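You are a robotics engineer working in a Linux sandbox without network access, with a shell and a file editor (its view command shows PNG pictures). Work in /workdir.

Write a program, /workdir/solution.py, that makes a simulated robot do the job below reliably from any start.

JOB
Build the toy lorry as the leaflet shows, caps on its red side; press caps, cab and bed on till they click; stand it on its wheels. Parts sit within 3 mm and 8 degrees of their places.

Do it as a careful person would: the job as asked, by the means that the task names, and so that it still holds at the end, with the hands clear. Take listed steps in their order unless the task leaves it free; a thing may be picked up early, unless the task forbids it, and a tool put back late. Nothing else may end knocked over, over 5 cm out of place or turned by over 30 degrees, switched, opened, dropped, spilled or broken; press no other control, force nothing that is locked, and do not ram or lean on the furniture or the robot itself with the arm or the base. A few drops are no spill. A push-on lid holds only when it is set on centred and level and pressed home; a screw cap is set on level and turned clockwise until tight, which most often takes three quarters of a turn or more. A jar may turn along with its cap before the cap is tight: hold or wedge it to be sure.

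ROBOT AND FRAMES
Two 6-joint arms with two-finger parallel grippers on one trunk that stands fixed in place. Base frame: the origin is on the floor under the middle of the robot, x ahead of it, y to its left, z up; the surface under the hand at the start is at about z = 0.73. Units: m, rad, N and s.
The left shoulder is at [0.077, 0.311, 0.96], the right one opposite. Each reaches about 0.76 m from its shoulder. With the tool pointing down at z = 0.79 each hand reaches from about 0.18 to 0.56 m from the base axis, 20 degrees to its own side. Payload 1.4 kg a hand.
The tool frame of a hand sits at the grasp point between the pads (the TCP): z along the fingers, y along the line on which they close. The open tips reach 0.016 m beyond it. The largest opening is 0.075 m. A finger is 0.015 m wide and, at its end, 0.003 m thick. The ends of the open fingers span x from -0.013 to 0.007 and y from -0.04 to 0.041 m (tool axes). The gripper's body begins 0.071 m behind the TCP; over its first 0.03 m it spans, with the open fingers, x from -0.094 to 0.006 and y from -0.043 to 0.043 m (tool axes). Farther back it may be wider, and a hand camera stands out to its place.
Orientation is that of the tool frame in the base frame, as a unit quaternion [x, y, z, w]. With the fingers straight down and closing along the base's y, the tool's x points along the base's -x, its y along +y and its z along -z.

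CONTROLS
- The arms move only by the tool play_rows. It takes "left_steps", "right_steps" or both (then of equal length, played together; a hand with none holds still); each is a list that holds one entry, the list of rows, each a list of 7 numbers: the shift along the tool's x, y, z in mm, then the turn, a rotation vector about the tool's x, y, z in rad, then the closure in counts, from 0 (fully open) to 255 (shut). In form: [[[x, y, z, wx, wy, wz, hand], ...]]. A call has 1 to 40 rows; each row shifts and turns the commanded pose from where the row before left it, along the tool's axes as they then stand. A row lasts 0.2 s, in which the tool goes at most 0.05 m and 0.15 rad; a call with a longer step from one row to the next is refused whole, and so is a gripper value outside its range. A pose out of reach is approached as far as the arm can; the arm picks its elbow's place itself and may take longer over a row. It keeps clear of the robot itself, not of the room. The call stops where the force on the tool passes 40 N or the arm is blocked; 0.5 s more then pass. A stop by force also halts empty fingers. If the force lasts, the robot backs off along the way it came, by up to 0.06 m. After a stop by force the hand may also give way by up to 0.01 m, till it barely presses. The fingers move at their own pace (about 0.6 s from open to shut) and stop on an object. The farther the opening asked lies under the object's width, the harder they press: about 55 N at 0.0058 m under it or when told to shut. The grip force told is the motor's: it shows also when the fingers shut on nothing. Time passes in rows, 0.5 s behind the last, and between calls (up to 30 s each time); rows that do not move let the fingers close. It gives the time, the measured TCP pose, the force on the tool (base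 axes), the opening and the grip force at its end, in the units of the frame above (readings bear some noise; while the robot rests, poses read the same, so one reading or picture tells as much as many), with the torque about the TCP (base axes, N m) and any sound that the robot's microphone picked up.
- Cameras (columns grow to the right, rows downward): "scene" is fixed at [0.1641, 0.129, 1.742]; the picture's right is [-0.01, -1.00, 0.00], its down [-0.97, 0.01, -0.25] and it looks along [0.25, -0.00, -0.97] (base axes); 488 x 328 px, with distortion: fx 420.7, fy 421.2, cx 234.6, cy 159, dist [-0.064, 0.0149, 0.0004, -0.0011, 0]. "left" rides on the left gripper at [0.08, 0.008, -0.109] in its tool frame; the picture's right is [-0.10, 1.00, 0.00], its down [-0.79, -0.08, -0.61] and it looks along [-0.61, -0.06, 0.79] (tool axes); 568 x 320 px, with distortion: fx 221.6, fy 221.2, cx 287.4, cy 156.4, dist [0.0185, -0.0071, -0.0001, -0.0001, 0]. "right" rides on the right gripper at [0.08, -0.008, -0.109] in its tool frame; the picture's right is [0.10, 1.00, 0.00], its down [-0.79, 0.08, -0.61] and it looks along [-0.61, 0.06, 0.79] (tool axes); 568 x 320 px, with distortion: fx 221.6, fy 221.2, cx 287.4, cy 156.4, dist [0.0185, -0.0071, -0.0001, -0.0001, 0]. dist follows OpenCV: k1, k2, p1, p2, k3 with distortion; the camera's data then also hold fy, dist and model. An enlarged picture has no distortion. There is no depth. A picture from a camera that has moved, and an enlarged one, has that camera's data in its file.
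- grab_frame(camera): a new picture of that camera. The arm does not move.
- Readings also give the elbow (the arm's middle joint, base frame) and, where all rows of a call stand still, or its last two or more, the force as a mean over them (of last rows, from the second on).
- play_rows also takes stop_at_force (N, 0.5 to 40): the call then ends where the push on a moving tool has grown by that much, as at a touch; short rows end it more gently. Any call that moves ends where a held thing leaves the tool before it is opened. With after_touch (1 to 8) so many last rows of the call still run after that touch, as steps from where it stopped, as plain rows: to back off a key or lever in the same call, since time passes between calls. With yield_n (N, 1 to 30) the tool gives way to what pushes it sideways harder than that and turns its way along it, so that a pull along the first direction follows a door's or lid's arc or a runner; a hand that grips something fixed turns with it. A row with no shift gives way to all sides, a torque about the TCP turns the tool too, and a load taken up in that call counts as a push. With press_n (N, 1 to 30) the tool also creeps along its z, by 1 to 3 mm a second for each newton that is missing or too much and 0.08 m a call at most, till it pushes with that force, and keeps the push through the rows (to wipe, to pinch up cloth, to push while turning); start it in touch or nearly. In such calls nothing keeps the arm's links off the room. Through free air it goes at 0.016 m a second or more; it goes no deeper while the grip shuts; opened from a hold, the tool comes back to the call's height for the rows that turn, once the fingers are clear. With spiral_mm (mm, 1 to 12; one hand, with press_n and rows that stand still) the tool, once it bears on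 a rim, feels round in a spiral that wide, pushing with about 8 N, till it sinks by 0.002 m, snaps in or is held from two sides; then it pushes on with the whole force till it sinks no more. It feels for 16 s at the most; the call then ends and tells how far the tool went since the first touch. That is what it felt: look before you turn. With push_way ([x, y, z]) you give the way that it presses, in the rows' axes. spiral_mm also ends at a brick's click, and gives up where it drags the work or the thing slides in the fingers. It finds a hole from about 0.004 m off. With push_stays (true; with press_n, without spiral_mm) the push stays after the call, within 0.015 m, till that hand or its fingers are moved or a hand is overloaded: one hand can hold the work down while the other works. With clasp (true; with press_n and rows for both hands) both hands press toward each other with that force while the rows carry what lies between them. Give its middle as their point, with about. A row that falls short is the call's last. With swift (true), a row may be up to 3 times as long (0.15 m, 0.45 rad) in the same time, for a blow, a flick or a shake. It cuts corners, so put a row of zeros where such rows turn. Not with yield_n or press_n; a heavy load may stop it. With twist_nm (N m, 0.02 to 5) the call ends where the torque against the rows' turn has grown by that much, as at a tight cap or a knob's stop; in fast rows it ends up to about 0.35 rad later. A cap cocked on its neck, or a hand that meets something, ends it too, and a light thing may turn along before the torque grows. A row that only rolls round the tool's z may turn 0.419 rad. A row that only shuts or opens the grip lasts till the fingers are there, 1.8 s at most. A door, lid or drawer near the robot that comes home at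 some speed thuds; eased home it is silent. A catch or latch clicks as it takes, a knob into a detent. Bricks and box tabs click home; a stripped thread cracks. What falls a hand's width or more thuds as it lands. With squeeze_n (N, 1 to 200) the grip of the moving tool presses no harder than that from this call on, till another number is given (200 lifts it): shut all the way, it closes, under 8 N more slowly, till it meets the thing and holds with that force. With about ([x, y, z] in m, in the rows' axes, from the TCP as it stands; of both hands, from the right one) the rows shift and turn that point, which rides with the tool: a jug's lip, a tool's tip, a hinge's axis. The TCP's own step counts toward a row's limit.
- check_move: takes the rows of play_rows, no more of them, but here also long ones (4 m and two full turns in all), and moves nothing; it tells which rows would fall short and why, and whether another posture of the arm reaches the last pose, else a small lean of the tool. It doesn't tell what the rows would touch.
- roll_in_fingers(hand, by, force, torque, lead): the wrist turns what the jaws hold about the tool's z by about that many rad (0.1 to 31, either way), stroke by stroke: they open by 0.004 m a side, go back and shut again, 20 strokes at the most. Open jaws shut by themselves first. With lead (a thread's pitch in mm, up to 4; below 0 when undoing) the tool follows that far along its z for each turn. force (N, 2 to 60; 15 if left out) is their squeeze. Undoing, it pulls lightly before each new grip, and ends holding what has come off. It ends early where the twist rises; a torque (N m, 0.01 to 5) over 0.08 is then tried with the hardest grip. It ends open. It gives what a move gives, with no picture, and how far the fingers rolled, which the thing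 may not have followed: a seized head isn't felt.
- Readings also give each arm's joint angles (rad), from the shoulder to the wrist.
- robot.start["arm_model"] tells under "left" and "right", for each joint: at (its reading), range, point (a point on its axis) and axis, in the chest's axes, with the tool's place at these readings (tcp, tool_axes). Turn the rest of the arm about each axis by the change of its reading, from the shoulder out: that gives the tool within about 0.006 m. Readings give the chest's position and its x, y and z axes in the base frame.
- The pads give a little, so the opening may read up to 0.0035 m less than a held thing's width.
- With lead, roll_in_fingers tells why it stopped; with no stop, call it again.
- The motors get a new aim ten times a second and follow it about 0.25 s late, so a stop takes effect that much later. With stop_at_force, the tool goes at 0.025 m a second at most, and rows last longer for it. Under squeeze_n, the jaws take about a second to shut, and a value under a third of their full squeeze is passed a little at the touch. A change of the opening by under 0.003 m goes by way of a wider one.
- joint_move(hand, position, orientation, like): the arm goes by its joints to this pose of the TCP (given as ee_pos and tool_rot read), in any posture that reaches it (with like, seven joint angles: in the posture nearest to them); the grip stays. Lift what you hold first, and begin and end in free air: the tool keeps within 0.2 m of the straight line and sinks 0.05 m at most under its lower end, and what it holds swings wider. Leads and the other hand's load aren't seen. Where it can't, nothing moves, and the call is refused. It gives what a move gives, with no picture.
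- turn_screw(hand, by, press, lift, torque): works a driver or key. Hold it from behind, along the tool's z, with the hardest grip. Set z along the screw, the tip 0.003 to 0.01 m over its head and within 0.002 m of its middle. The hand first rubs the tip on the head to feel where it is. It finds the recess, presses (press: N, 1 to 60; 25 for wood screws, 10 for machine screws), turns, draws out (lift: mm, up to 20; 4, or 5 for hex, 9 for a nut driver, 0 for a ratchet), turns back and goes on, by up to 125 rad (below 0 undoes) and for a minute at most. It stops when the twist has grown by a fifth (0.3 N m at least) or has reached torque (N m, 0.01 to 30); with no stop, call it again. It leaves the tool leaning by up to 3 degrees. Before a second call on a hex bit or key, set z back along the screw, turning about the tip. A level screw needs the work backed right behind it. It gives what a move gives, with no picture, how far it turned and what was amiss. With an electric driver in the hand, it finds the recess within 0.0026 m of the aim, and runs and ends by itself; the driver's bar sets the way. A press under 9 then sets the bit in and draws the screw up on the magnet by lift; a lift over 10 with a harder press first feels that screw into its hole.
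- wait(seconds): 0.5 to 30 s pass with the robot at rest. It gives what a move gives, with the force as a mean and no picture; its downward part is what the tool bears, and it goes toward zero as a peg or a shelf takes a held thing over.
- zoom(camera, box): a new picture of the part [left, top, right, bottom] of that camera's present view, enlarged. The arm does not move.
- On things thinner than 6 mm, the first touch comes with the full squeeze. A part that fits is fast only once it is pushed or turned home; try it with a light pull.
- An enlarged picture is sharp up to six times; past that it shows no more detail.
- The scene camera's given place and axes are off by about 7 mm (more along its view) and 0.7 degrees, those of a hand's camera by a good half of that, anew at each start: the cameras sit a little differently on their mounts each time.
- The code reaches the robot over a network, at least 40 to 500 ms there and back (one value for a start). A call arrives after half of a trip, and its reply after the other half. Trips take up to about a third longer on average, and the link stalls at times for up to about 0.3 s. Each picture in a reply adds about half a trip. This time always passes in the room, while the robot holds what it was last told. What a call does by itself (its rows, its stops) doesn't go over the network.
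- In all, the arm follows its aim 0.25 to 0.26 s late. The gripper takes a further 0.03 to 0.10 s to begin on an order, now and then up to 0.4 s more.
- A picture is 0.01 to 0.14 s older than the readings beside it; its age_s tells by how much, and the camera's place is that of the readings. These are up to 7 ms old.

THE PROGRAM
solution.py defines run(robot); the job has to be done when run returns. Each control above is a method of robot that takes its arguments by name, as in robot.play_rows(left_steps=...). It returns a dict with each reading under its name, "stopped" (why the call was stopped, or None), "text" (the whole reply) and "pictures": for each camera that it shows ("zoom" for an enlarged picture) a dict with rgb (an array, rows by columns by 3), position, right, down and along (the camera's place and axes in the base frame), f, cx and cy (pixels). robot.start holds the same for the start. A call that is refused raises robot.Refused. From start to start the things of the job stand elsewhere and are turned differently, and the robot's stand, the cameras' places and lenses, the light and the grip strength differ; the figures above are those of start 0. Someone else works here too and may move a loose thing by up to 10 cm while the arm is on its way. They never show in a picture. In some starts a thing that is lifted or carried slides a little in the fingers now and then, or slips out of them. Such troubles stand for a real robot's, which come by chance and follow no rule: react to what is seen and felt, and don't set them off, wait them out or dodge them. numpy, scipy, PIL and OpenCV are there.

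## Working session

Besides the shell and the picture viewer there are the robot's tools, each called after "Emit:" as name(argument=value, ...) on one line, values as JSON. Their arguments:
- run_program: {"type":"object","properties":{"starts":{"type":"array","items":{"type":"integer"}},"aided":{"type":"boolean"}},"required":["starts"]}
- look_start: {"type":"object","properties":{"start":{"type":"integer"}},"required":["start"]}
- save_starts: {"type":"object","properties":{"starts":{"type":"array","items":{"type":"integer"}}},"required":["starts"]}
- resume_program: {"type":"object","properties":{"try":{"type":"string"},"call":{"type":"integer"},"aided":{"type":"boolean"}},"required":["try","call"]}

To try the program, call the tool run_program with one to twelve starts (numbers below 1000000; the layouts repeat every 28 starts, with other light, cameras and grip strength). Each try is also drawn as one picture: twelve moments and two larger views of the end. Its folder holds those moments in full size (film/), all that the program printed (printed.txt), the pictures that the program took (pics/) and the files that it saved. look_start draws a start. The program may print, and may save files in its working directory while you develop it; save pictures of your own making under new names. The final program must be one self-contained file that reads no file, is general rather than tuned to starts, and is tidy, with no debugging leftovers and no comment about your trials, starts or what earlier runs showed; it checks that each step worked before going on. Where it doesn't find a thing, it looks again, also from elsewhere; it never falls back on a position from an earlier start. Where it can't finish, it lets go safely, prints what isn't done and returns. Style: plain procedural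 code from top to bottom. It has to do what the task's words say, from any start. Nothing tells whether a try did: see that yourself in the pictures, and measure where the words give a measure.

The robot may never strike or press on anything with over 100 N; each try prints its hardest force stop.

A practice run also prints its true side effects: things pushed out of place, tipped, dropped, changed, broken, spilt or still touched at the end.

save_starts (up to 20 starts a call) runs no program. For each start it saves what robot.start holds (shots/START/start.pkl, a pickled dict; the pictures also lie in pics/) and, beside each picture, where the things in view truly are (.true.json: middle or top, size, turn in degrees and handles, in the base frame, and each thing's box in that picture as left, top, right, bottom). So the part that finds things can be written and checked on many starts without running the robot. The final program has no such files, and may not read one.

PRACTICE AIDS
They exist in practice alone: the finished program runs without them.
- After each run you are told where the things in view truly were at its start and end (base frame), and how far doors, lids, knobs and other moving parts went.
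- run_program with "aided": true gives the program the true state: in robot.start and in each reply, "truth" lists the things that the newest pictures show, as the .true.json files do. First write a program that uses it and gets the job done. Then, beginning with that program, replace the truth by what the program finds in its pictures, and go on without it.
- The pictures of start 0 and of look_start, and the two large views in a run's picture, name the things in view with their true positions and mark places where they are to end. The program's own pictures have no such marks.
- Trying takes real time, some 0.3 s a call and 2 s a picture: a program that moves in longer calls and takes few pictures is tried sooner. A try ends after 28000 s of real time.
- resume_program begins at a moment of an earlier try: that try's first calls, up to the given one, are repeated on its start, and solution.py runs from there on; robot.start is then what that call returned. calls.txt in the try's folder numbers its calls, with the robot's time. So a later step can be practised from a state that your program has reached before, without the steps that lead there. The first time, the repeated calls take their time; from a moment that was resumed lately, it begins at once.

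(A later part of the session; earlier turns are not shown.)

```bash
cd /workdir && cat src/40_vision.py src/50_motion.py src/55_room.py
```

```text
# ---------------------------------------------------------------- measuring in pictures


def tone_of(tone, rgb):
    """A number that is higher on a shape of that tone than around it."""
    r, g, b = rgb[..., 0], rgb[..., 1], rgb[..., 2]
    if tone in ("dark", "light", "steel"):
        return (-0.5 if tone == "dark" else 0.5) * np.log((r + g + b) / 3 + 12)
    more, less = {"yellow": (g, b), "wood": (r, b), "red": (r, g), "blue": (b, r)}[tone]
    return (more - less) / (more + less + 20)


def pixels(view, points):
    return points[..., :2] / points[..., 2:] * view.f + view.centre


def rays(view, uv):
    uv = np.asarray(uv, float)
    return np.concatenate([(uv - view.centre) / view.f, np.ones(uv.shape[:-1] + (1,))], -1)


def on_level(view, uv, z):
    """Where the sight lines through these pixels meet the level z, in the base frame."""
    C = camera_pose(view.arm)
    along = rays(view, uv) @ C[:3, :3].T
    return C[:3, 3] + along * (z - C[2, 3]) / np.minimum(along[..., 2:], -1e-3)


def in_view(view, uv, margin):
    return np.all((uv > margin) & (uv < np.array(view.rgb.shape[1::-1]) - 1 - margin), axis=-1)


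def colours(view, uv):
    grid = uv.reshape(len(uv), -1, 2).astype(np.float32)
    return cv2.remap(view.rgb, grid, None, cv2.INTER_LINEAR, borderMode=cv2.BORDER_REPLICATE).reshape(*uv.shape[:-1], 3)


def solids_in_view(w, view, but):
    """The planes, in the camera's frame, of all that may hide the thing `but`."""
    to_camera = inverse(camera_pose(view.arm))
    bodies = [(where(t), t.shapes, 0.3 * MM) for t in w.things if t is not but]
    if but.kind != "fingertips":
        bodies.append((where(view.arm), gripper_shapes(view.opening), 0.6 * MM))
    return [s.planes @ inverse(to_camera @ T) - [0, 0, 0, margin]
            for T, shapes, margin in bodies for s in shapes if s.planes is not None]


def crossed(points, planes, reach=0.993):
    """Which sight lines pass through the convex solid before reach times the way to the points."""
    slope = points @ planes[:, :3].T
    meet = -planes[:, 3] / np.where(abs(slope) < 1e-12, 1e-12, slope)
    enter = np.where(slope < 0, meet, 0).max(1, initial=0)
    return enter < np.where(slope >= 0, meet, reach).min(1, initial=reach)


def shape_outline(view, s, M):
    """Points on the outline of one shape at the pose M in the camera's frame, and outward normals in the picture."""
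    corners = apply(M, s.points)
    if corners[:, 2].min() < 0.01:
        return None
    if s.facing is not None and M[:3, :3] @ s.facing @ corners.mean(0) > -0.15 * norm(corners.mean(0)):
        return None
    uv = pixels(view, corners)
    order = cv2.convexHull(uv.astype(np.float32), returnPoints=False).ravel()
    ahead = np.roll(order, -1)
    side = uv[ahead] - uv[order]
    ends = np.cumsum(norm(side))
    if s.facing is not None and ends[-1] < 30:
        return None
    count = int(np.clip(ends[-1] / 4, 12, 240))
    along = (np.arange(count) + 0.5) * ends[-1] / count
    k = np.searchsorted(ends, along)
    share = (1 - (ends[k] - along) / norm(side[k]))[:, None]
    near, far = corners[order[k]], corners[ahead[k]]
    share = share * near[:, 2:] / (share * near[:, 2:] + (1 - share) * far[:, 2:])
    points = near + share * (far - near)
    normals = side[k][:, ::-1] * [1, -1] / norm(side[k])[:, None]
    outward = np.c_[normals, -np.sum(normals * points[:, :2], 1) / points[:, 2]]
    return points + s.rounding * outward / norm(outward)[:, None], normals


def outline(view, thing, M, solids):
    """The visible outline: points, normals and which shape each belongs to; and the share that is visible."""
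    found, total = [], 0
    own = [(s, s.planes @ inverse(M)) for s in thing.shapes if s.planes is not None]
    for number, s in enumerate(thing.shapes):
        drawn = s.tone and shape_outline(view, s, M)
        if not drawn:
            continue
        points, normals = drawn
        beside = [rays(view, pixels(view, points) + k * normals) * points[:, 2:] for k in (-2, 2)]
        keep = np.ones(len(points), bool)
        for other, planes in own:
            if other is not s and s.facing is None:
                keep &= ~crossed(beside[1], planes, 9)
        total += keep.sum()
        keep &= in_view(view, pixels(view, points), 4)
        for planes in solids:
            keep &= ~crossed(beside[1], planes) & ~crossed(beside[0], planes, 0.97)
        found.append((points[keep], normals[keep], np.full(keep.sum(), number)))
    if not found:
        return np.zeros((0, 3)), np.zeros((0, 2)), np.zeros(0, int), 0.0
    points, normals, numbers = (np.concatenate(part) for part in zip(*found))
    return points, normals, numbers, len(points) / max(total, 1)


def edge_profiles(view, thing, points, normals, numbers, reach):
    """Across each outline point, from -reach to reach pixels: how like its edge it looks, and the colour slope."""
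    across = np.arange(-reach - 2, reach + 3)[:, None, None] * normals[:, None, None]
    along = np.array([-1.5, 0, 1.5])[:, None] * (normals[:, ::-1] * [1, -1])[:, None, None]
    rgb = colours(view, pixels(view, points)[:, None, None] + across + along).mean(2)
    score = np.zeros((len(points), 2 * reach + 1))
    for number in np.unique(numbers):
        tone, own = thing.shapes[number].tone, numbers == number
        level = tone_of(tone, rgb[own])
        drop = (level[:, :-4] + 2 * level[:, 1:-3] - 2 * level[:, 3:-1] - level[:, 4:]) / 3
        score[own] = abs(drop) if tone == "steel" else drop
    slope = norm(rgb[:, 3:-1] - rgb[:, 1:-3])
    return np.maximum(score, 0) / (abs(score) + 0.08), slope


def best_shift(score, normals, reach):
    """The shift in the picture that lays the most outline points on edges."""
    steps = np.arange(-reach, reach + 1)
    shifts = np.stack(np.meshgrid(steps, steps), -1).reshape(-1, 2)
    shifts = shifts[norm(shifts) <= reach]
    places = np.rint(shifts @ normals.T).astype(int) + reach
    total = score[np.arange(len(normals)), places].mean(1) * (1 - 0.15 * (norm(shifts) / reach)**2)
    return shifts[total.argmax()]


def nearest_edges(score, slope, expected, width):
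    """For each outline point the offset of its edge, to a fraction of a pixel, and the edge's strength."""
    reach = score.shape[1] // 2
    offsets, rows = np.arange(-reach, reach + 1), np.arange(len(score))
    peak = (score * np.exp(-0.5 * ((offsets - expected[:, None]) / width)**2)).argmax(1)
    strength = score[rows, peak]
    peak = np.where(abs(offsets - offsets[peak, None]) <= 1, slope * (score + 0.1), -1)[:, 1:-1].argmax(1) + 1
    before, top, after = (slope[rows, peak + k] for k in (-1, 0, 1))
    fraction = 0.5 * (before - after) / np.minimum(before + after - 2 * top, -1e-6)
    return offsets[peak] + np.clip(fraction, -1, 1), strength


def edge_equations(view, thing, M, points, normals, numbers):
    """How each edge offset changes with a step of M, and with a bias in the size of its shape."""
    along = np.c_[normals, -np.sum(normals * points[:, :2], 1) / points[:, 2]] * view.f / points[:, 2:]
    return np.hstack([along, np.cross(points - M[:3, 3], along), np.eye(len(thing.shapes))[numbers]])


def fit(w, view, thing, start=None, reach=None):
    """Fits a thing's outline to the picture, from its estimated pose or from start. None if it is hidden."""
    C = camera_pose(view.arm)
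    expected = inverse(C) @ where(thing)
    M = expected if start is None else inverse(C) @ start
    J = np.linalg.solve(to_twist(where(thing)[:3, 3], C[:3, :3]), twists(w, thing) - camera_twists(w, view.arm))
    noise = spread(0.1 + 0.25 * norm(M[:3, 3]) / MM / view.f, 0.12)**2
    doubt = J @ w.P @ J.T + np.diag(noise)
    if reach is None:
        reach = 3 + 3 * view.f * np.sqrt(np.trace(doubt[:3, :3])) / norm(M[:3, 3])
    solids = solids_in_view(w, view, thing)
    prior = np.eye(6 + len(thing.shapes)) / 0.5**2
    prior[:6, :6] = np.linalg.inv(doubt)
    for width in (None, 4, 2.5, 1.5, 1.5):
        points, normals, numbers, share = outline(view, thing, M, solids)
        if len(points) < 8:
            return None
        span = int(2 * width + 1 if width else np.clip(reach, 4, 45))
        score, slope = edge_profiles(view, thing, points, normals, numbers, span)
        guess = np.zeros(len(points)) if width else normals @ best_shift(score, normals, span)
        width = width or np.clip(span / 4, 2, 6)
        offsets, strength = nearest_edges(score, slope, guess, width)
        A = edge_equations(view, thing, M, points, normals, numbers)
        gone = np.r_[difference(M, expected), np.zeros(len(thing.shapes))]
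        for _ in range(4):
            trust = strength**2 / (1 + ((offsets - guess) / (0.5 * width))**2)**2 / 0.45**2
            step = np.linalg.solve(A.T * trust @ A + prior, A.T @ (trust * offsets) - prior @ gone)
            guess = A @ step
        linear_about, M = M, nudged(M, step[:6])
    H, pull = A.T * trust @ A, A.T @ (trust * offsets)
    blend = H[:6, 6:] @ np.linalg.inv(H[6:, 6:] + prior[6:, 6:])
    weight = H[:6, :6] - blend @ H[6:, :6]
    pull = pull[:6] - blend @ pull[6:] + weight @ difference(linear_about, expected)
    soften = np.linalg.inv(np.eye(6) + weight * noise)
    agree = (abs(offsets - guess) < 1.2) & (strength > 0.3)
    moved = difference(M, expected)
    return Record(J=J, weight=soften @ weight, pull=soften @ pull, support=agree.mean(), share=share,
                  count=len(agree), merit=2 * agree.sum() - len(agree), surprise=np.sqrt(moved @ prior[:6, :6] @ moved),
                  contrast=np.percentile(strength[numbers == numbers[0]], 25), pose=C @ M)


def accept(w, thing, found):
    learn(w, found.J, found.weight, found.pull)
    thing.seen, thing.missed = thing.seen + 1, 0


# ---------------------------------------------------------------- moving an arm
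# The joints are soft: each trails its aim by its friction, so aims are set relative to the readings.

STIFFNESS = np.array([80, 80, 80, 10, 10, 10])
IDLE_LAG, LAG_PER_LOAD = np.array([3.3, 3.6, 5, 4, 4.5, 4.6]) * 1e-3, np.array([0, 1.2, 1, 5.5, 4, 0]) * 1e-3


def reading_pose(reply, hand):
    return pose(reply[hand + "_ee_pos"], Rotation.from_quat(reply[hand + "_tool_rot"]).as_matrix())


def listen(w, reply):
    w.heard += "".join(line for line in reply["text"].splitlines() if line.startswith("heard"))


def lose(w, thing, reason):
    """Forgets a thing that has to be looked for again, and gives up the attempt."""
    w.last_seen[thing.kind] = where(thing)[:2, 3]
    if thing in w.things:
        drop_thing(w, thing)
    raise Setback(f"the {thing.kind} {reason}")


def take_readings(w, reply):
    for hand, arm in w.arms.items():
        note_joints(w, arm, joint_angles(hand, reading_pose(reply, hand)))
        arm.opening, arm.force = reply[hand + "_width"], np.array(reply[hand + "_contact_force"])
        arm.joints = list(reply[hand + "_joint angles"])
    listen(w, reply)


def play(w, arm, aims):
    """Plays one row for each of these joint aims. A stop, or the loss of what the hand holds, is a setback."""
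    aims = np.clip(aims, JOINT_LOW, JOINT_HIGH)
    for first in range(0, len(aims), 40):
        poses = [tool_pose(arm.hand, q) for q in [arm.aim, *aims[first:first + 40]]]
        steps = [inverse(a) @ b for a, b in zip(poses, poses[1:])]
        rows = [[*(step[:3, 3] / MM).tolist(), *rotation_vector(step[:3, :3]).tolist(), arm.closure] for step in steps]
        reply = w.robot.play_rows(**{arm.hand + "_steps": [rows]})
        take_readings(w, reply)
        arm.aim = aims[first:first + 40][-1]
        if reply["stopped"]:
            arm.aim, arm.way, arm.adrift = arm.q, np.zeros(6), True
        for thing in children(w, arm):
            if arm.opening < 0.4 * arm.width:
                lose(w, thing, "has slipped out of the fingers")
        if reply["stopped"]:
            raise Setback(reply["stopped"])


def reset_aim(w, arm):
    """After a stop the aim is known only roughly. In free air, this sets it anew."""
    T, q = tool_pose(arm.hand, arm.q), arm.q
    take_readings(w, w.robot.joint_move(hand=arm.hand, position=T[:3, 3].tolist(), like=arm.joints,
                                        orientation=Rotation.from_matrix(T[:3, :3]).as_quat().tolist()))
    arm.aim, arm.way, arm.adrift = q, np.zeros(6), False


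def between(hand, a, b, stride):
    """Joint angles from after a up to b, so spaced that the tool goes at most stride from one to the next."""
    poses = [tool_pose(hand, q) for q in np.linspace(a, b, 7)]
    fastest = np.max([[norm(d[:3]), norm(d[3:])] for d in map(difference, poses[1:], poses)], 0)
    return list(np.linspace(a, b, 2 + int(6 * max(fastest / (stride, 0.13))))[1:])


def friction_lag(arm, q):
    return IDLE_LAG + LAG_PER_LOAD * abs(gravity_load(arm.hand, q))


def follow(w, arm, places):
    """Leads the joint readings through these places."""
    aims, last = [arm.aim], arm.q
    lead = (arm.aim - arm.q) / friction_lag(arm, arm.q)
    for place in places:
        way = np.where(abs(place - last) > 1e-3, np.sign(place - last), arm.way)
        kept = np.exp(-abs(place - last) / 0.3)
        lead = np.where(way == arm.way, kept * lead + (1 - kept) * way, 1.1 * way + 0.25 * lead)
        aims += between(arm.hand, aims[-1], place + lead * friction_lag(arm, place), 40 * MM)
        arm.way, last = way, place
    play(w, arm, aims[1:])


def glide(w, arm, *goals):
    """Moves the tool along straight lines through these true poses."""
    poses = []
    for start, goal in zip((where(arm),) + goals, goals):
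        step = difference(goal, start)
        count = 1 + int(max(norm(step[:3]) / (10 * MM), norm(step[3:]) / 0.1))
        poses += [nudged(start, step * share) for share in np.linspace(0, 1, count + 1)[1:]]
    follow(w, arm, [reading_for(arm, joint_angles(arm.hand, T)) for T in poses])


def push_down(w, arm, force):
    """Sets the joint aims so far beyond where the joints are that the pinch point pushes down with this force."""
    heights = [apply(tool_pose(arm.hand, true_joints(arm) + step), PINCH)[2] for step in np.r_[np.eye(6), np.zeros((1, 6))] * 1e-5]
    levers = (heights[:6] - heights[6]) / 1e-5
    aim = arm.q - force * levers / STIFFNESS
    arm.way = np.zeros(6)
    play(w, arm, between(arm.hand, arm.aim, aim, 10 * MM) + [aim])


def set_opening(w, arm, opening):
    closure = int(np.clip(round(255 * (1 - opening / FULL_OPENING)), 0, 255))
    if closure != arm.closure:
        arm.closure = closure
        play(w, arm, [arm.aim] * 2)


# ---------------------------------------------------------------- keeping clear of things
# The arm and its load are spheres (x, y, z, radius); all else is boxes with rounded upright edges.

PARKED = np.array([0.6, 0.0, 1.6, 1.3, 0.0, 0.0])
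ROOM_TO_TRAVEL, ROOM_TO_WORK, ROOM_TO_TOUCH = 22 * MM, 12 * MM, 2.5 * MM


@functools.lru_cache(None)
def hand_spheres(opening_mm):
    depths, backs, thicknesses = np.array(FINGER[::-1]).T
    spheres = []
    for z in (14.6, 10, 5, 0, -6, -12, -19, -27, -36, -46, -58):
        back, r = np.interp(z, depths, backs), np.interp(z, depths, thicknesses) / 2
        spheres += [(x, side * (opening_mm / 2 + r), z, r) for side in (-1, 1)
                    for x in np.linspace(7 - r, back + r, 3 if z > 0 else 6)]
    spheres += [(x, y, -84, 15) for x in np.linspace(-82, -6, 6) for y in np.linspace(-32, 32, 5)]
    spheres += [(-44, 0, z, 38) for z in (-115, -140)] + [(89, y, -121, 15) for y in (-8, 8)]
    spheres += [(x, 0, -140 + 0.2 * x, 16) for x in (0, 20, 40, 60)]
    return np.array(spheres) * MM


def load_spheres(w, thing, T):
    """Points on a thing, and on all that sits on it, were it at the pose T."""
    spheres = []
    for member in family(w, thing):
        for s in member.shapes:
            grid = itertools.product(*[np.linspace(-h, h, 2 + int(h / (10 * MM))) for h in s.half])
            points = s.points[::1 + len(s.points) // 24] if s.is_round else s.middle + np.array(list(grid))
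            spheres += list(apply(T @ inverse(where(thing)) @ where(member), points))
    return np.pad(spheres, ((0, 0), (0, 1)))


def tool_spheres(w, arm):
    loads = [load_spheres(w, thing, thing.T) for thing in children(w, arm)]
    return np.vstack([hand_spheres(round(arm.opening / MM))] + loads)


def arm_spheres(hand, q, on_tool):
    shoulder, elbow, end, wrist, tool = arm_chain(hand, q)
    links = np.r_[np.linspace(elbow, end, 6), [wrist[:3, 3], (shoulder + elbow) / 2]]
    return np.r_[np.c_[links, np.full(len(links), 48 * MM)], np.c_[apply(tool, on_tool[:, :3]), on_tool[:, 3]]]


def obstacles(w, arm, room, near=(), without=()):
    """All that the arm can hit and the room to leave around it; the things in `near` need hardly any."""
    skipped = [member for thing in children(w, arm) + list(without) for member in family(w, thing)]
    touched = [member for thing in near if thing is not w.table for member in family(w, thing)]
    boxes = [(pose((0, 0, TABLE_Z - 1)), (2, 2, 1), 0, ROOM_TO_TOUCH if near else room)]
    for thing in w.things:
        needed = ROOM_TO_TOUCH if thing in touched else room + (15 * MM if thing.kind == "leaflet" else 0)
        boxes += [(where(thing) @ pose(s.middle), s.half, s.half[0] * s.is_round, needed)
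                  for s in thing.shapes if s.is_solid and thing not in skipped]
    for other in w.arms.values():
        if other is not arm and not near:
            bulk = np.array([(-44, 0, -80, 85), (0, 0, -10, 45), (80, 0, -121, 35)]) * MM
            boxes += [(pose(s[:3]), s[[3, 3, 3]], s[3], room) for s in arm_spheres(other.hand, true_joints(other), bulk)]
    poses, halves, corners, rooms = (np.array(column, float) for column in zip(*boxes))
    return Record(poses=poses, halves=halves[:, None], corners=corners[:, None], rooms=rooms)


def freedom(scene, spheres):
    """For each obstacle, the gap to the nearest sphere as a share of the room it should have."""
    out = abs((spheres[:, :3] - scene.poses[:, None, :3, 3]) @ scene.poses[:, :3, :3]) - scene.halves
    x, y, z = out[..., 0] + scene.corners, out[..., 1] + scene.corners, out[..., 2]
    side = np.hypot(np.maximum(x, 0), np.maximum(y, 0)) + np.minimum(np.maximum(x, y), 0) - scene.corners
    gaps = np.hypot(np.maximum(side, 0), np.maximum(z, 0)) + np.minimum(np.maximum(side, z), 0)
    return (gaps - spheres[:, 3]).min(1) / scene.rooms


def ways_out(hand, q):
    """Lists of joint angles that lead from q up into free air."""
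    T = tool_pose(hand, q)
    inward = -turn_z(q[0])[:, 0]
    steps = [0.05 * UP, 0.1 * UP, 0.06 * UP + 0.05 * inward, -0.06 * T[:3, 2], 0.12 * UP + 0.1 * inward]
    raised = [np.clip(joint_angles(hand, shifted(T, step)), JOINT_LOW + 0.04, JOINT_HIGH - 0.04) for step in steps]
    tucked = np.r_[q[0], PARKED[1:3], np.clip(q[1:4].sum() - PARKED[1:3].sum(), -1.3, 1.3), q[4:]]
    return [[]] + [[r] for r in raised] + [[r, tucked] for r in raised[:4]]


def travel(w, arm, goal):
    """Takes the arm through free air to these true joint angles, by the shortest route that leaves room."""
    scene, on_tool, start = obstacles(w, arm, ROOM_TO_TRAVEL), tool_spheres(w, arm), true_joints(arm)
    ends = [(arm_spheres(arm.hand, q, on_tool[:1])[-1, :3], freedom(scene, arm_spheres(arm.hand, q, on_tool)))
            for q in (start, goal)]

    @functools.lru_cache(None)
    def lack(a, b):
        worst = 0
        for q in between(arm.hand, np.array(a), np.array(b), 20 * MM):
            spheres = arm_spheres(arm.hand, q, on_tool)
            wanted = np.min([free - 0.1 + norm(spheres[8, :3] - place) / 0.2 for place, free in ends], 0)
            worst = max(worst, (np.minimum(wanted, 1) - freedom(scene, spheres)).max())
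            if worst > 0.7:
                return np.inf
        return worst

    routes = [[start] + out + back[::-1] + [goal]
              for out in ways_out(arm.hand, start) for back in ways_out(arm.hand, goal)]
    _, route = cheapest([(norm(np.diff(route, axis=0)).sum(), route) for route in routes],
                        lambda route: 20 * max(lack(tuple(a), tuple(b)) for a, b in zip(route, route[1:])))
    if route is None:
        raise Setback(f"the {arm.hand} arm finds no free way")
    follow(w, arm, [reading_for(arm, q) for q in route[1:]])
    if arm.adrift:
        reset_aim(w, arm)


def cheapest(options, further):
    """The lowest total cost and its item, among (cost, item) pairs whose further cost takes time to work out."""
    best = (np.inf, None)
    for cost, item in sorted(options, key=lambda option: option[0]):
        if cost >= best[0]:
            break
        cost += further(item)
        if cost < best[0]:
            best = (cost, item)
    return best


def park(w, arm):
    goal = PARKED * [OUTWARD[arm.hand], 1, 1, 1, 1, 1]
    if norm(true_joints(arm) - goal) > 0.2:
        travel(w, arm, goal)
```

```bash
cd /workdir && cat src/60_looking.py src/65_survey.py
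```

```text
# ---------------------------------------------------------------- finding things

PLAINEST_FIRST = ("wheel", "jig", "cab", "bed", "chassis", "axle", "cap", "spacer")


def picture_pose(shot):
    return pose(shot["position"], Rotation.from_matrix(np.c_[shot["right"], shot["down"], shot["along"]]).as_matrix())


def picture(w, arm, about=None):
    """A view from the arm's camera, enlarged on the given points."""
    size = np.array(arm.lens["rgb"].shape[1::-1], float)
    corner, span = np.zeros(2), size
    if about is not None:
        seen = apply(inverse(camera_pose(arm)), about)
        uv = seen[:, :2] / np.maximum(seen[:, 2:], 0.01) * arm.lens["f"] + (arm.lens["cx"], arm.lens["cy"])
        low, high = np.clip(uv.min(0), 0, size), np.clip(uv.max(0), 0, size)
        span = size * np.clip(max((high - low + 24) / size), 0.2, 1)
        corner = np.clip((low + high - span) / 2, 0, size - span)
    box = np.r_[corner, np.minimum(corner + span, size)].round(1).tolist()
    reply = w.robot.zoom(camera=arm.hand, box=box)
    listen(w, reply)
    shot = reply["pictures"]["zoom"]
    note_joints(w, arm, joint_angles(arm.hand, picture_pose(shot) @ inverse(arm.mount)))
    return Record(arm=arm, q=arm.q, rgb=(shot["rgb"] * arm.gains).astype(np.float32), f=shot["f"],
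                  centre=np.array([shot["cx"], shot["cy"]]) - 0.5, opening=arm.opening)


def balance_colours(view):
    """Most of a view from above is grey: the table, the hand and the robot's stand."""
    rgb = view.rgb.reshape(-1, 3) + 1
    level = rgb.mean(1, keepdims=True)
    gains = 1 / np.median((rgb / level)[level[:, 0] > np.median(level)], 0)
    view.arm.gains = view.arm.gains * gains
    view.rgb *= gains


def best_fit(w, view, thing, starts, reach=None):
    """The best of the fits from several starting poses, fitted once more."""
    fits = [found for found in (fit(w, view, thing, start, reach) for start in starts) if found]
    return fit(w, view, thing, max(fits, key=lambda found: found.merit).pose, 4) if fits else None


def find_fingertips(w, view):
    """Learns from a view of the open fingers how the camera sits on the hand."""
    tips = add_thing(w, "fingertips", view.arm, np.eye(4), spread(0.3, 0.2))
    tips.shapes = [finger_slab(slices, side, view.opening, tone)
                   for side in (-1, 1) for slices, tone in ((FINGER[:3], "dark"), (FINGER[2:5], None))]
    along = camera_pose(view.arm)[:3, 2]
    found = best_fit(w, view, tips, [shifted(where(tips), depth * MM * along) for depth in range(-21, 22, 7)], 45)
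    good = found is not None and found.support > 0.7
    if good:
        accept(w, tips, found)
    drop_thing(w, tips)
    return good


def colour_masks(view):
    rgb = cv2.GaussianBlur(view.rgb, (0, 0), 0.6)
    red, yellow, level = tone_of("red", rgb), tone_of("yellow", rgb), rgb.mean(2)
    around = cv2.medianBlur(np.clip(level, 0, 255).astype(np.uint8), 41)
    wood = (red > 0.045) & (yellow > 0.02) & (yellow < 0.3)
    pale = cv2.blur(yellow - red, (3, 3)) > 0.04
    return {"wheel": yellow > 0.3, "cab": red + yellow < -0.14, "bed": yellow > 0.3, "chassis": wood & pale,
            "jig": wood & ~pale & (red < 0.22), "cap": red > 0.22, "spacer": (level < 0.62 * around) & (red < 0.12)}


def hull_in_picture(view, points):
    return cv2.convexHull(pixels(view, points).astype(np.float32))


def covered_by(view, things):
    """The pixels that these things and the hand itself take up."""
    mask = np.zeros(view.rgb.shape[:2], np.uint8)
    to_camera = inverse(camera_pose(view.arm))
    for T, shapes in [(where(view.arm), gripper_shapes(view.opening))] + [(where(t), t.shapes) for t in things]:
        for points in (apply(to_camera @ T, s.points) for s in shapes):
            if points[:, 2].min() > 0.005:
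                cv2.fillConvexPoly(mask, np.rint(hull_in_picture(view, points)).astype(np.int32), 1)
    return cv2.dilate(mask, np.ones((5, 5))) > 0


def resting(kind, R):
    """The pose on the table, with its middle over the origin, of a part that is turned by R."""
    points = np.vstack([s.points for s in SHAPES[kind] if s.tone]) @ R.T
    return pose(np.r_[-(points.max(0) + points.min(0))[:2] / 2, -points[:, 2].min()], R)


def coloured_points(kind):
    """The corners of that part of a thing which shows in its colour mask."""
    return np.vstack([s.points for s in SHAPES[kind][kind == "wheel":] if s.tone])


def guesses(view, kind, blob, rests):
    """Poses at which a part of this kind would look like the blob (a convex hull in the picture), best first."""
    to_camera, area = inverse(camera_pose(view.arm)), cv2.contourArea(blob)
    points, found = coloured_points(kind), []

    def under_middle(hull, level):
        m = cv2.moments(hull)
        return on_level(view, (m["m10"] / m["m00"], m["m01"] / m["m00"]), level) * (1, 1, 0)

    for rest in (shifted(rest, TABLE_Z * UP) for rest in rests):
        level = apply(rest, points)[:, 2].mean()
        middle = under_middle(blob, level)
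        for yaw in [0] if kind in ROUND and abs(rest[2, 2]) > 0.9 else np.arange(0, 360, 10) * DEG:
            T = pose(middle, turn_z(yaw)) @ rest
            if apply(to_camera @ T, points)[:, 2].min() < 0.02:
                break
            hull = hull_in_picture(view, apply(to_camera @ T, points))
            if not 0.3 < area / cv2.contourArea(hull) < 3:
                break
            T = shifted(T, middle - under_middle(hull, level))
            hull = hull_in_picture(view, apply(to_camera @ T, points))
            shared = cv2.intersectConvexConvex(hull, blob)[0]
            found.append((shared / (area + cv2.contourArea(hull) - shared), T))
    return [T for overlap, T in sorted(found, key=lambda guess: -guess[0]) if overlap > 0.5]


def blobs(w, view, mask, farthest):
    """Convex hulls of the patches in the mask that may be something on the open table."""
    to_camera = inverse(camera_pose(view.arm))
    screens = [s.planes @ inverse(to_camera @ where(t)) for t in w.things if t.kind in ("stand", "leaflet")
               for s in t.shapes if s.planes is not None]
    grey = abs(tone_of("wood", view.rgb)) < 0.07
    for contour in cv2.findContours(mask.astype(np.uint8), cv2.RETR_EXTERNAL, cv2.CHAIN_APPROX_SIMPLE)[0]:
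        corners = contour.reshape(-1, 1, 2) + np.array([(-0.5, 0), (0.5, 0), (0, -0.5), (0, 0.5)])
        hull = cv2.convexHull(corners.reshape(-1, 2).astype(np.float32))
        x, y, wide, high = cv2.boundingRect(contour)
        place = on_level(view, [(x + wide / 2, y + high / 2)], TABLE_Z)
        if (7 < cv2.contourArea(hull) < 1.8 * mask[y:y + high, x:x + wide].sum()
                and place[0, 0] > 0.1 and norm(place[0, :2]) < farthest
                and grey[max(y - 8, 0):y + high + 8, max(x - 8, 0):x + wide + 8].mean() > 0.15
                and not any(crossed(apply(to_camera, place), planes)[0] for planes in screens)):
            yield hull


def is_good(found, support=0.65):
    return found is not None and found.support > support and found.surprise < 5


def measure(w, view, thing):
    """Fits a known thing where it should be. True if it is there."""
    found = fit(w, view, thing)
    if found is None or (found.share < 0.3 and (thing.kind != "chassis" or found.count < 16)):
        return False
    if not is_good(found):
        found = fit(w, view, thing, found.pose, 5) or found
    if thing.parent.kind == "arm" and (found.support < 0.85 or found.surprise > 3):
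        found = after_slide(w, view, thing, found)
    if thing.kind in ("cab", "chassis") and thing.parent is w.table and not children(w, thing):
        found = facing_right_way(w, view, thing, found)
    if is_good(found):
        accept(w, thing, found)
    return is_good(found)


def after_slide(w, view, thing, found):
    """Tries whether a held thing has slid in the fingers, and gives the fit that holds."""
    before = w.P.copy()
    loosen(w, thing, spread((4, 0.3, 4), (1, 10, 1)))
    slid = best_fit(w, view, thing, [where(thing) @ pose(R=turn_y(a * DEG)) for a in (0, -8, 8)])
    if is_good(slid) and (found.surprise > 3 or slid.support > found.support + 0.1):
        return slid
    w.P = before
    return found


def stripe_seen(view, T):
    """Above zero where the red stripe shows on a chassis at the pose T, below zero where it should but doesn't."""
    M = inverse(camera_pose(view.arm)) @ T
    points = apply(M, [(x, -CHASSIS_WIDTH / 2, AXLE_HEIGHT) for x in np.linspace(-35 * MM, 35 * MM, 15)])
    high = 12 * MM * view.f * (M[:3, 1] @ points[7]) / norm(points[7])**2
    if high < 2.5 or points[:, 2].min() < 0.01:
        return 0
    uv = pixels(view, points)
    rgb = colours(view, uv[None])[0]
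    return np.sign(tone_of("red", rgb) - 0.2)[in_view(view, uv, 2) & (tone_of("wood", rgb) > 0.12)].sum()


def facing_right_way(w, view, thing, found):
    """Weighs which end is the front, turns the thing round if it is the other one, and gives the fit that holds."""
    half_turn = pose(R=turn_z(np.pi))
    thing.T = thing.T @ half_turn
    other = fit(w, view, thing, found.pose @ half_turn, 5)
    if other and (is_good(found) or is_good(other)):
        stripe = stripe_seen(view, found.pose) - stripe_seen(view, other.pose)
        thing.direction += found.merit - other.merit if thing.kind == "cab" else stripe
    if thing.direction < 0:
        thing.direction = -thing.direction
        return other
    thing.T = thing.T @ half_turn
    return found


def is_gone(w, view, thing, mask):
    """Whether the thing's place is in plain view and shows hardly any of its colour."""
    M = inverse(camera_pose(view.arm)) @ where(thing)
    if outline(view, thing, M, solids_in_view(w, view, thing))[3] < 0.7:
        return False
    hull = hull_in_picture(view, apply(M, coloured_points(thing.kind)))
    place = cv2.fillConvexPoly(np.zeros(mask.shape, np.uint8), np.rint(hull).astype(np.int32), 1)
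    near = cv2.dilate(place, np.ones((7, 7))) > 0
    return place.sum() > 25 and mask[near].sum() < 0.2 * place.sum()


def take_in(w, view, kind, starts, unseen):
    """Fits a part to a blob: a known one that may be there, or else a new one. Gives the thing, or None."""
    on_table = inverse(where(w.table)) @ starts[0]
    thing = add_thing(w, kind, w.table, on_table, lying_spread(kind, on_table))
    found = best_fit(w, view, thing, starts, 8)
    if found is not None:
        thing.T = nudged(thing.T, difference(found.pose, where(thing)) * (lying_spread(kind, on_table) > 10 * MM))
        found = fit(w, view, thing, found.pose, 4)
    if not is_good(found, 0.72) or found.share < 0.6 or (kind == "spacer" and found.contrast < 0.55):
        drop_thing(w, thing)
        return None
    thing.shapes = []
    for known in [other for other in loose(w, kind) if other in unseen]:
        apart = norm(found.pose[:2, 3] - where(known)[:2, 3])
        again = fit(w, view, known, pose(found.pose[:3, 3], where(known)[:3, :3]), 8) if apart < 0.06 else None
        if is_good(again):
            accept(w, known, again)
            drop_thing(w, thing)
            return known
        if apart < WIDTH[kind] and not children(w, known):
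            thing.seen = known.seen
            drop_thing(w, known)
    thing.shapes = SHAPES[kind]
    found = fit(w, view, thing, found.pose, 4) or found
    accept(w, thing, found)
    return thing


def measure_all(w, view):
    """Measures the known things in a view, the held and the plainest first, and gives those that are there."""
    note_joints(w, view.arm, view.q)
    things = [thing for kind in PLAINEST_FIRST for thing in w.things if thing.kind == kind]
    return [thing for thing in sorted(things, key=lambda t: t.parent is not view.arm) if measure(w, view, thing)]


def notice(w, view, kinds=PARTS, farthest=0.92):
    """Measures the known things in a view and takes in the parts that no known thing explains."""
    seen = measure_all(w, view)
    unseen = [t for t in children(w, w.table) if t.kind in PLAINEST_FIRST and t not in seen and not children(w, t)]
    masks = colour_masks(view)
    for kind in kinds:
        present = [t for t in w.things if t.kind in PLAINEST_FIRST and t not in unseen]
        for blob in blobs(w, view, masks[kind] & ~covered_by(view, present), farthest):
            starts = guesses(view, kind, blob, w.rests[kind])[:4]
            thing = starts and take_in(w, view, kind, starts, unseen)
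            unseen = [other for other in unseen if other is not thing]
    for thing in unseen:
        if thing.kind in PARTS and thing in loose(w, thing.kind) and is_gone(w, view, thing, masks[thing.kind]):
            thing.missed += 1
            if thing.missed >= min(thing.seen, 2):
                w.last_seen[thing.kind] = where(thing)[:2, 3]
                drop_thing(w, thing)


def find_leaflet(w, views):
    """The leaflet stands behind the jig: tries its light sheet at all places there."""
    edges = [(x, 0, 0, 1) for x in range(-200, 201, 25)] + [(side * 210, y, -side, 0) for side in (-1, 1)
                                                           for y in range(20, 200, 25)]
    pairs = np.array([[(x + k * dx, y + k * dy, 0) for k in (9, -9)] for x, y, dx, dy in edges]) * MM
    behind = where(w.jig) @ pose(R=turn_z(0 if where(w.jig)[:2, 1] @ where(w.jig)[:2, 3] > 0 else np.pi))
    places = [behind @ pose((x * MM, y * MM, 0), turn_z(yaw * DEG) @ turn_x(LEAFLET_SLOPE))
              for x in range(-240, 241, 15) for y in range(40, 280, 8) for yaw in range(-15, 16, 3)]
    points = np.array([apply(T, pairs) for T in places], np.float32)
    score = np.zeros(len(places))
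    for view in views:
        note_joints(w, view.arm, view.q)
        light = np.where(covered_by(view, []), np.nan, tone_of("light", view.rgb)).astype(np.float32)
        seen = apply(inverse(camera_pose(view.arm)).astype(np.float32), points).reshape(len(places), -1, 3)
        uv = np.where(seen[..., 2:] > 0.02, pixels(view, seen), -9).astype(np.float32)
        level = cv2.remap(light, uv, None, cv2.INTER_NEAREST, borderValue=np.nan)
        score += np.nansum(np.clip(level[:, ::2] - level[:, 1::2], -0.15, 0.15), 1)
    add_thing(w, "leaflet", w.table, inverse(where(w.table)) @ places[score.argmax()], spread(0, 0))


def read_survey(w, views):
    """Finds the big parts first, which shows where the jig and the leaflet are, and then all the rest."""
    for view in views:
        notice(w, view, ("wheel", "cab", "bed", "chassis", "jig"), farthest=0.75)
    jigs = sorted(loose(w, "jig"), key=lambda thing: thing.seen)
    if not jigs:
        return False
    w.jig = jigs.pop()
    for thing in jigs:
        drop_thing(w, thing)
    w.axles = [add_thing(w, "axle", w.jig, pose((x, 0, JIG_TOP)), spread((0.3, 0.3, 0.1), (0.2, 0.2, 0)))
               for x in (-AXLE_X, AXLE_X)]
    find_leaflet(w, views)
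    for view in views:
        notice(w, view)
    return True


# ---------------------------------------------------------------- looking round

NEAR_LOOK, FAR_LOOK = (0.1, 1.8, 1.42), (0.55, 1.15, 1.42)
FIRST_LOOKS = [(12, NEAR_LOOK, 0), (-22, NEAR_LOOK, 0)] + [(swing, FAR_LOOK, 0) for swing in (-55, -28, -2, 24)]
FURTHER_LOOKS = [(swing, FAR_LOOK, roll) for swing in (-42, -15, 12) for roll in (-80, 80)] + [
    (swing, NEAR_LOOK, roll) for swing in (-45, 0, 40) for roll in (-70, 70)]


def look_posture(arm, look):
    swing, reach, roll = look
    return np.r_[swing * DEG * OUTWARD[arm.hand], reach, 0, roll * DEG]


def call_on(w, arm):
    """Parks the other arm, so that this one has the table to itself."""
    for other in w.arms.values():
        if other is not arm:
            park(w, other)
    w.busy = arm


def look_from(w, arm, look):
    call_on(w, arm)
    set_opening(w, arm, 0)
    travel(w, arm, look_posture(arm, look))


def looks_toward(w, spot):
    """All looks of both arms, those first that have this spot of the table near the middle of the picture."""
    def off_middle(option):
        arm, look = option
        seen = apply(inverse(tool_pose(arm.hand, look_posture(arm, look)) @ arm.mount), (*spot, TABLE_Z))
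        return norm(seen[:2] + (0, 0.15 * seen[2])) + 0.3 * abs(seen[2] - 0.25) + 0.05 * (arm is not w.busy)

    return sorted(itertools.product(w.arms.values(), FIRST_LOOKS + FURTHER_LOOKS), key=off_middle)


def look_for(w, thing):
    """Whether the thing shows where it should be, seen from where the hand is or else from elsewhere."""
    for option in [None] + looks_toward(w, where(thing)[:2, 3])[:3]:
        if option:
            look_from(w, *option)
        if thing in measure_all(w, picture(w, w.busy, corners_of(thing, where(thing)))):
            return True
    return False


def found_parts(w, kind):
    """The loose parts of a kind; of the cab and the chassis it has to be sure which end is the front."""
    return [thing for thing in loose(w, kind) if kind not in ("cab", "chassis") or thing.direction > 12]


def search(w, kind, count):
    """Looks over the table until so many parts of the kind are found, first where one was last seen."""
    for arm, look in looks_toward(w, w.last_seen[kind]):
        if len(found_parts(w, kind)) >= count:
            return
        look_from(w, arm, look)
        notice(w, picture(w, arm))
        around = np.array([(x, y, 0) for x in (-0.1, 0.1) for y in (-0.1, 0.1)]) + (*w.last_seen[kind], TABLE_Z)
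        notice(w, picture(w, arm, around))


def find(w, kind):
    for thing in loose(w, kind):
        w.last_seen[kind] = where(thing)[:2, 3]
    search(w, kind, 1)
    if not loose(w, kind):
        raise Setback(f"no {kind} is to be seen")
    return loose(w, kind)


def learn_camera(w, arm):
    """Finds the camera's colour cast, and its seat from a look at the open fingers."""
    tips = np.array([(7, y, z) for y in (-55, 55) for z in (24, -30)]) * MM
    set_opening(w, arm, FULL_OPENING)
    for look in FIRST_LOOKS:
        travel(w, arm, look_posture(arm, look))
        balance_colours(picture(w, arm))
        if find_fingertips(w, picture(w, arm, apply(where(arm), tips))):
            return
    raise Setback(f"the {arm.hand} camera does not show the fingers")


def survey(w):
    """Looks over the whole table with both hands and finds the jig and the parts."""
    views = []
    for arm in w.arms.values():
        call_on(w, arm)
        learn_camera(w, arm)
    for looks in (FIRST_LOOKS, FURTHER_LOOKS):
        for arm in sorted(w.arms.values(), key=lambda arm: arm is not w.busy):
            for look in looks:
                look_from(w, arm, look)
                views.append(picture(w, arm))
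        if read_survey(w, views):
            kit = [thing for thing in children(w, w.table) if thing.seen > 2]
            w.bench = ConvexHull(np.vstack([corners_of(thing, where(thing)) for thing in kit])[:, :2]).equations
            for kind, count in PARTS.items():
                search(w, kind, count)
            return
    raise Setback("the jig is not to be seen")
```

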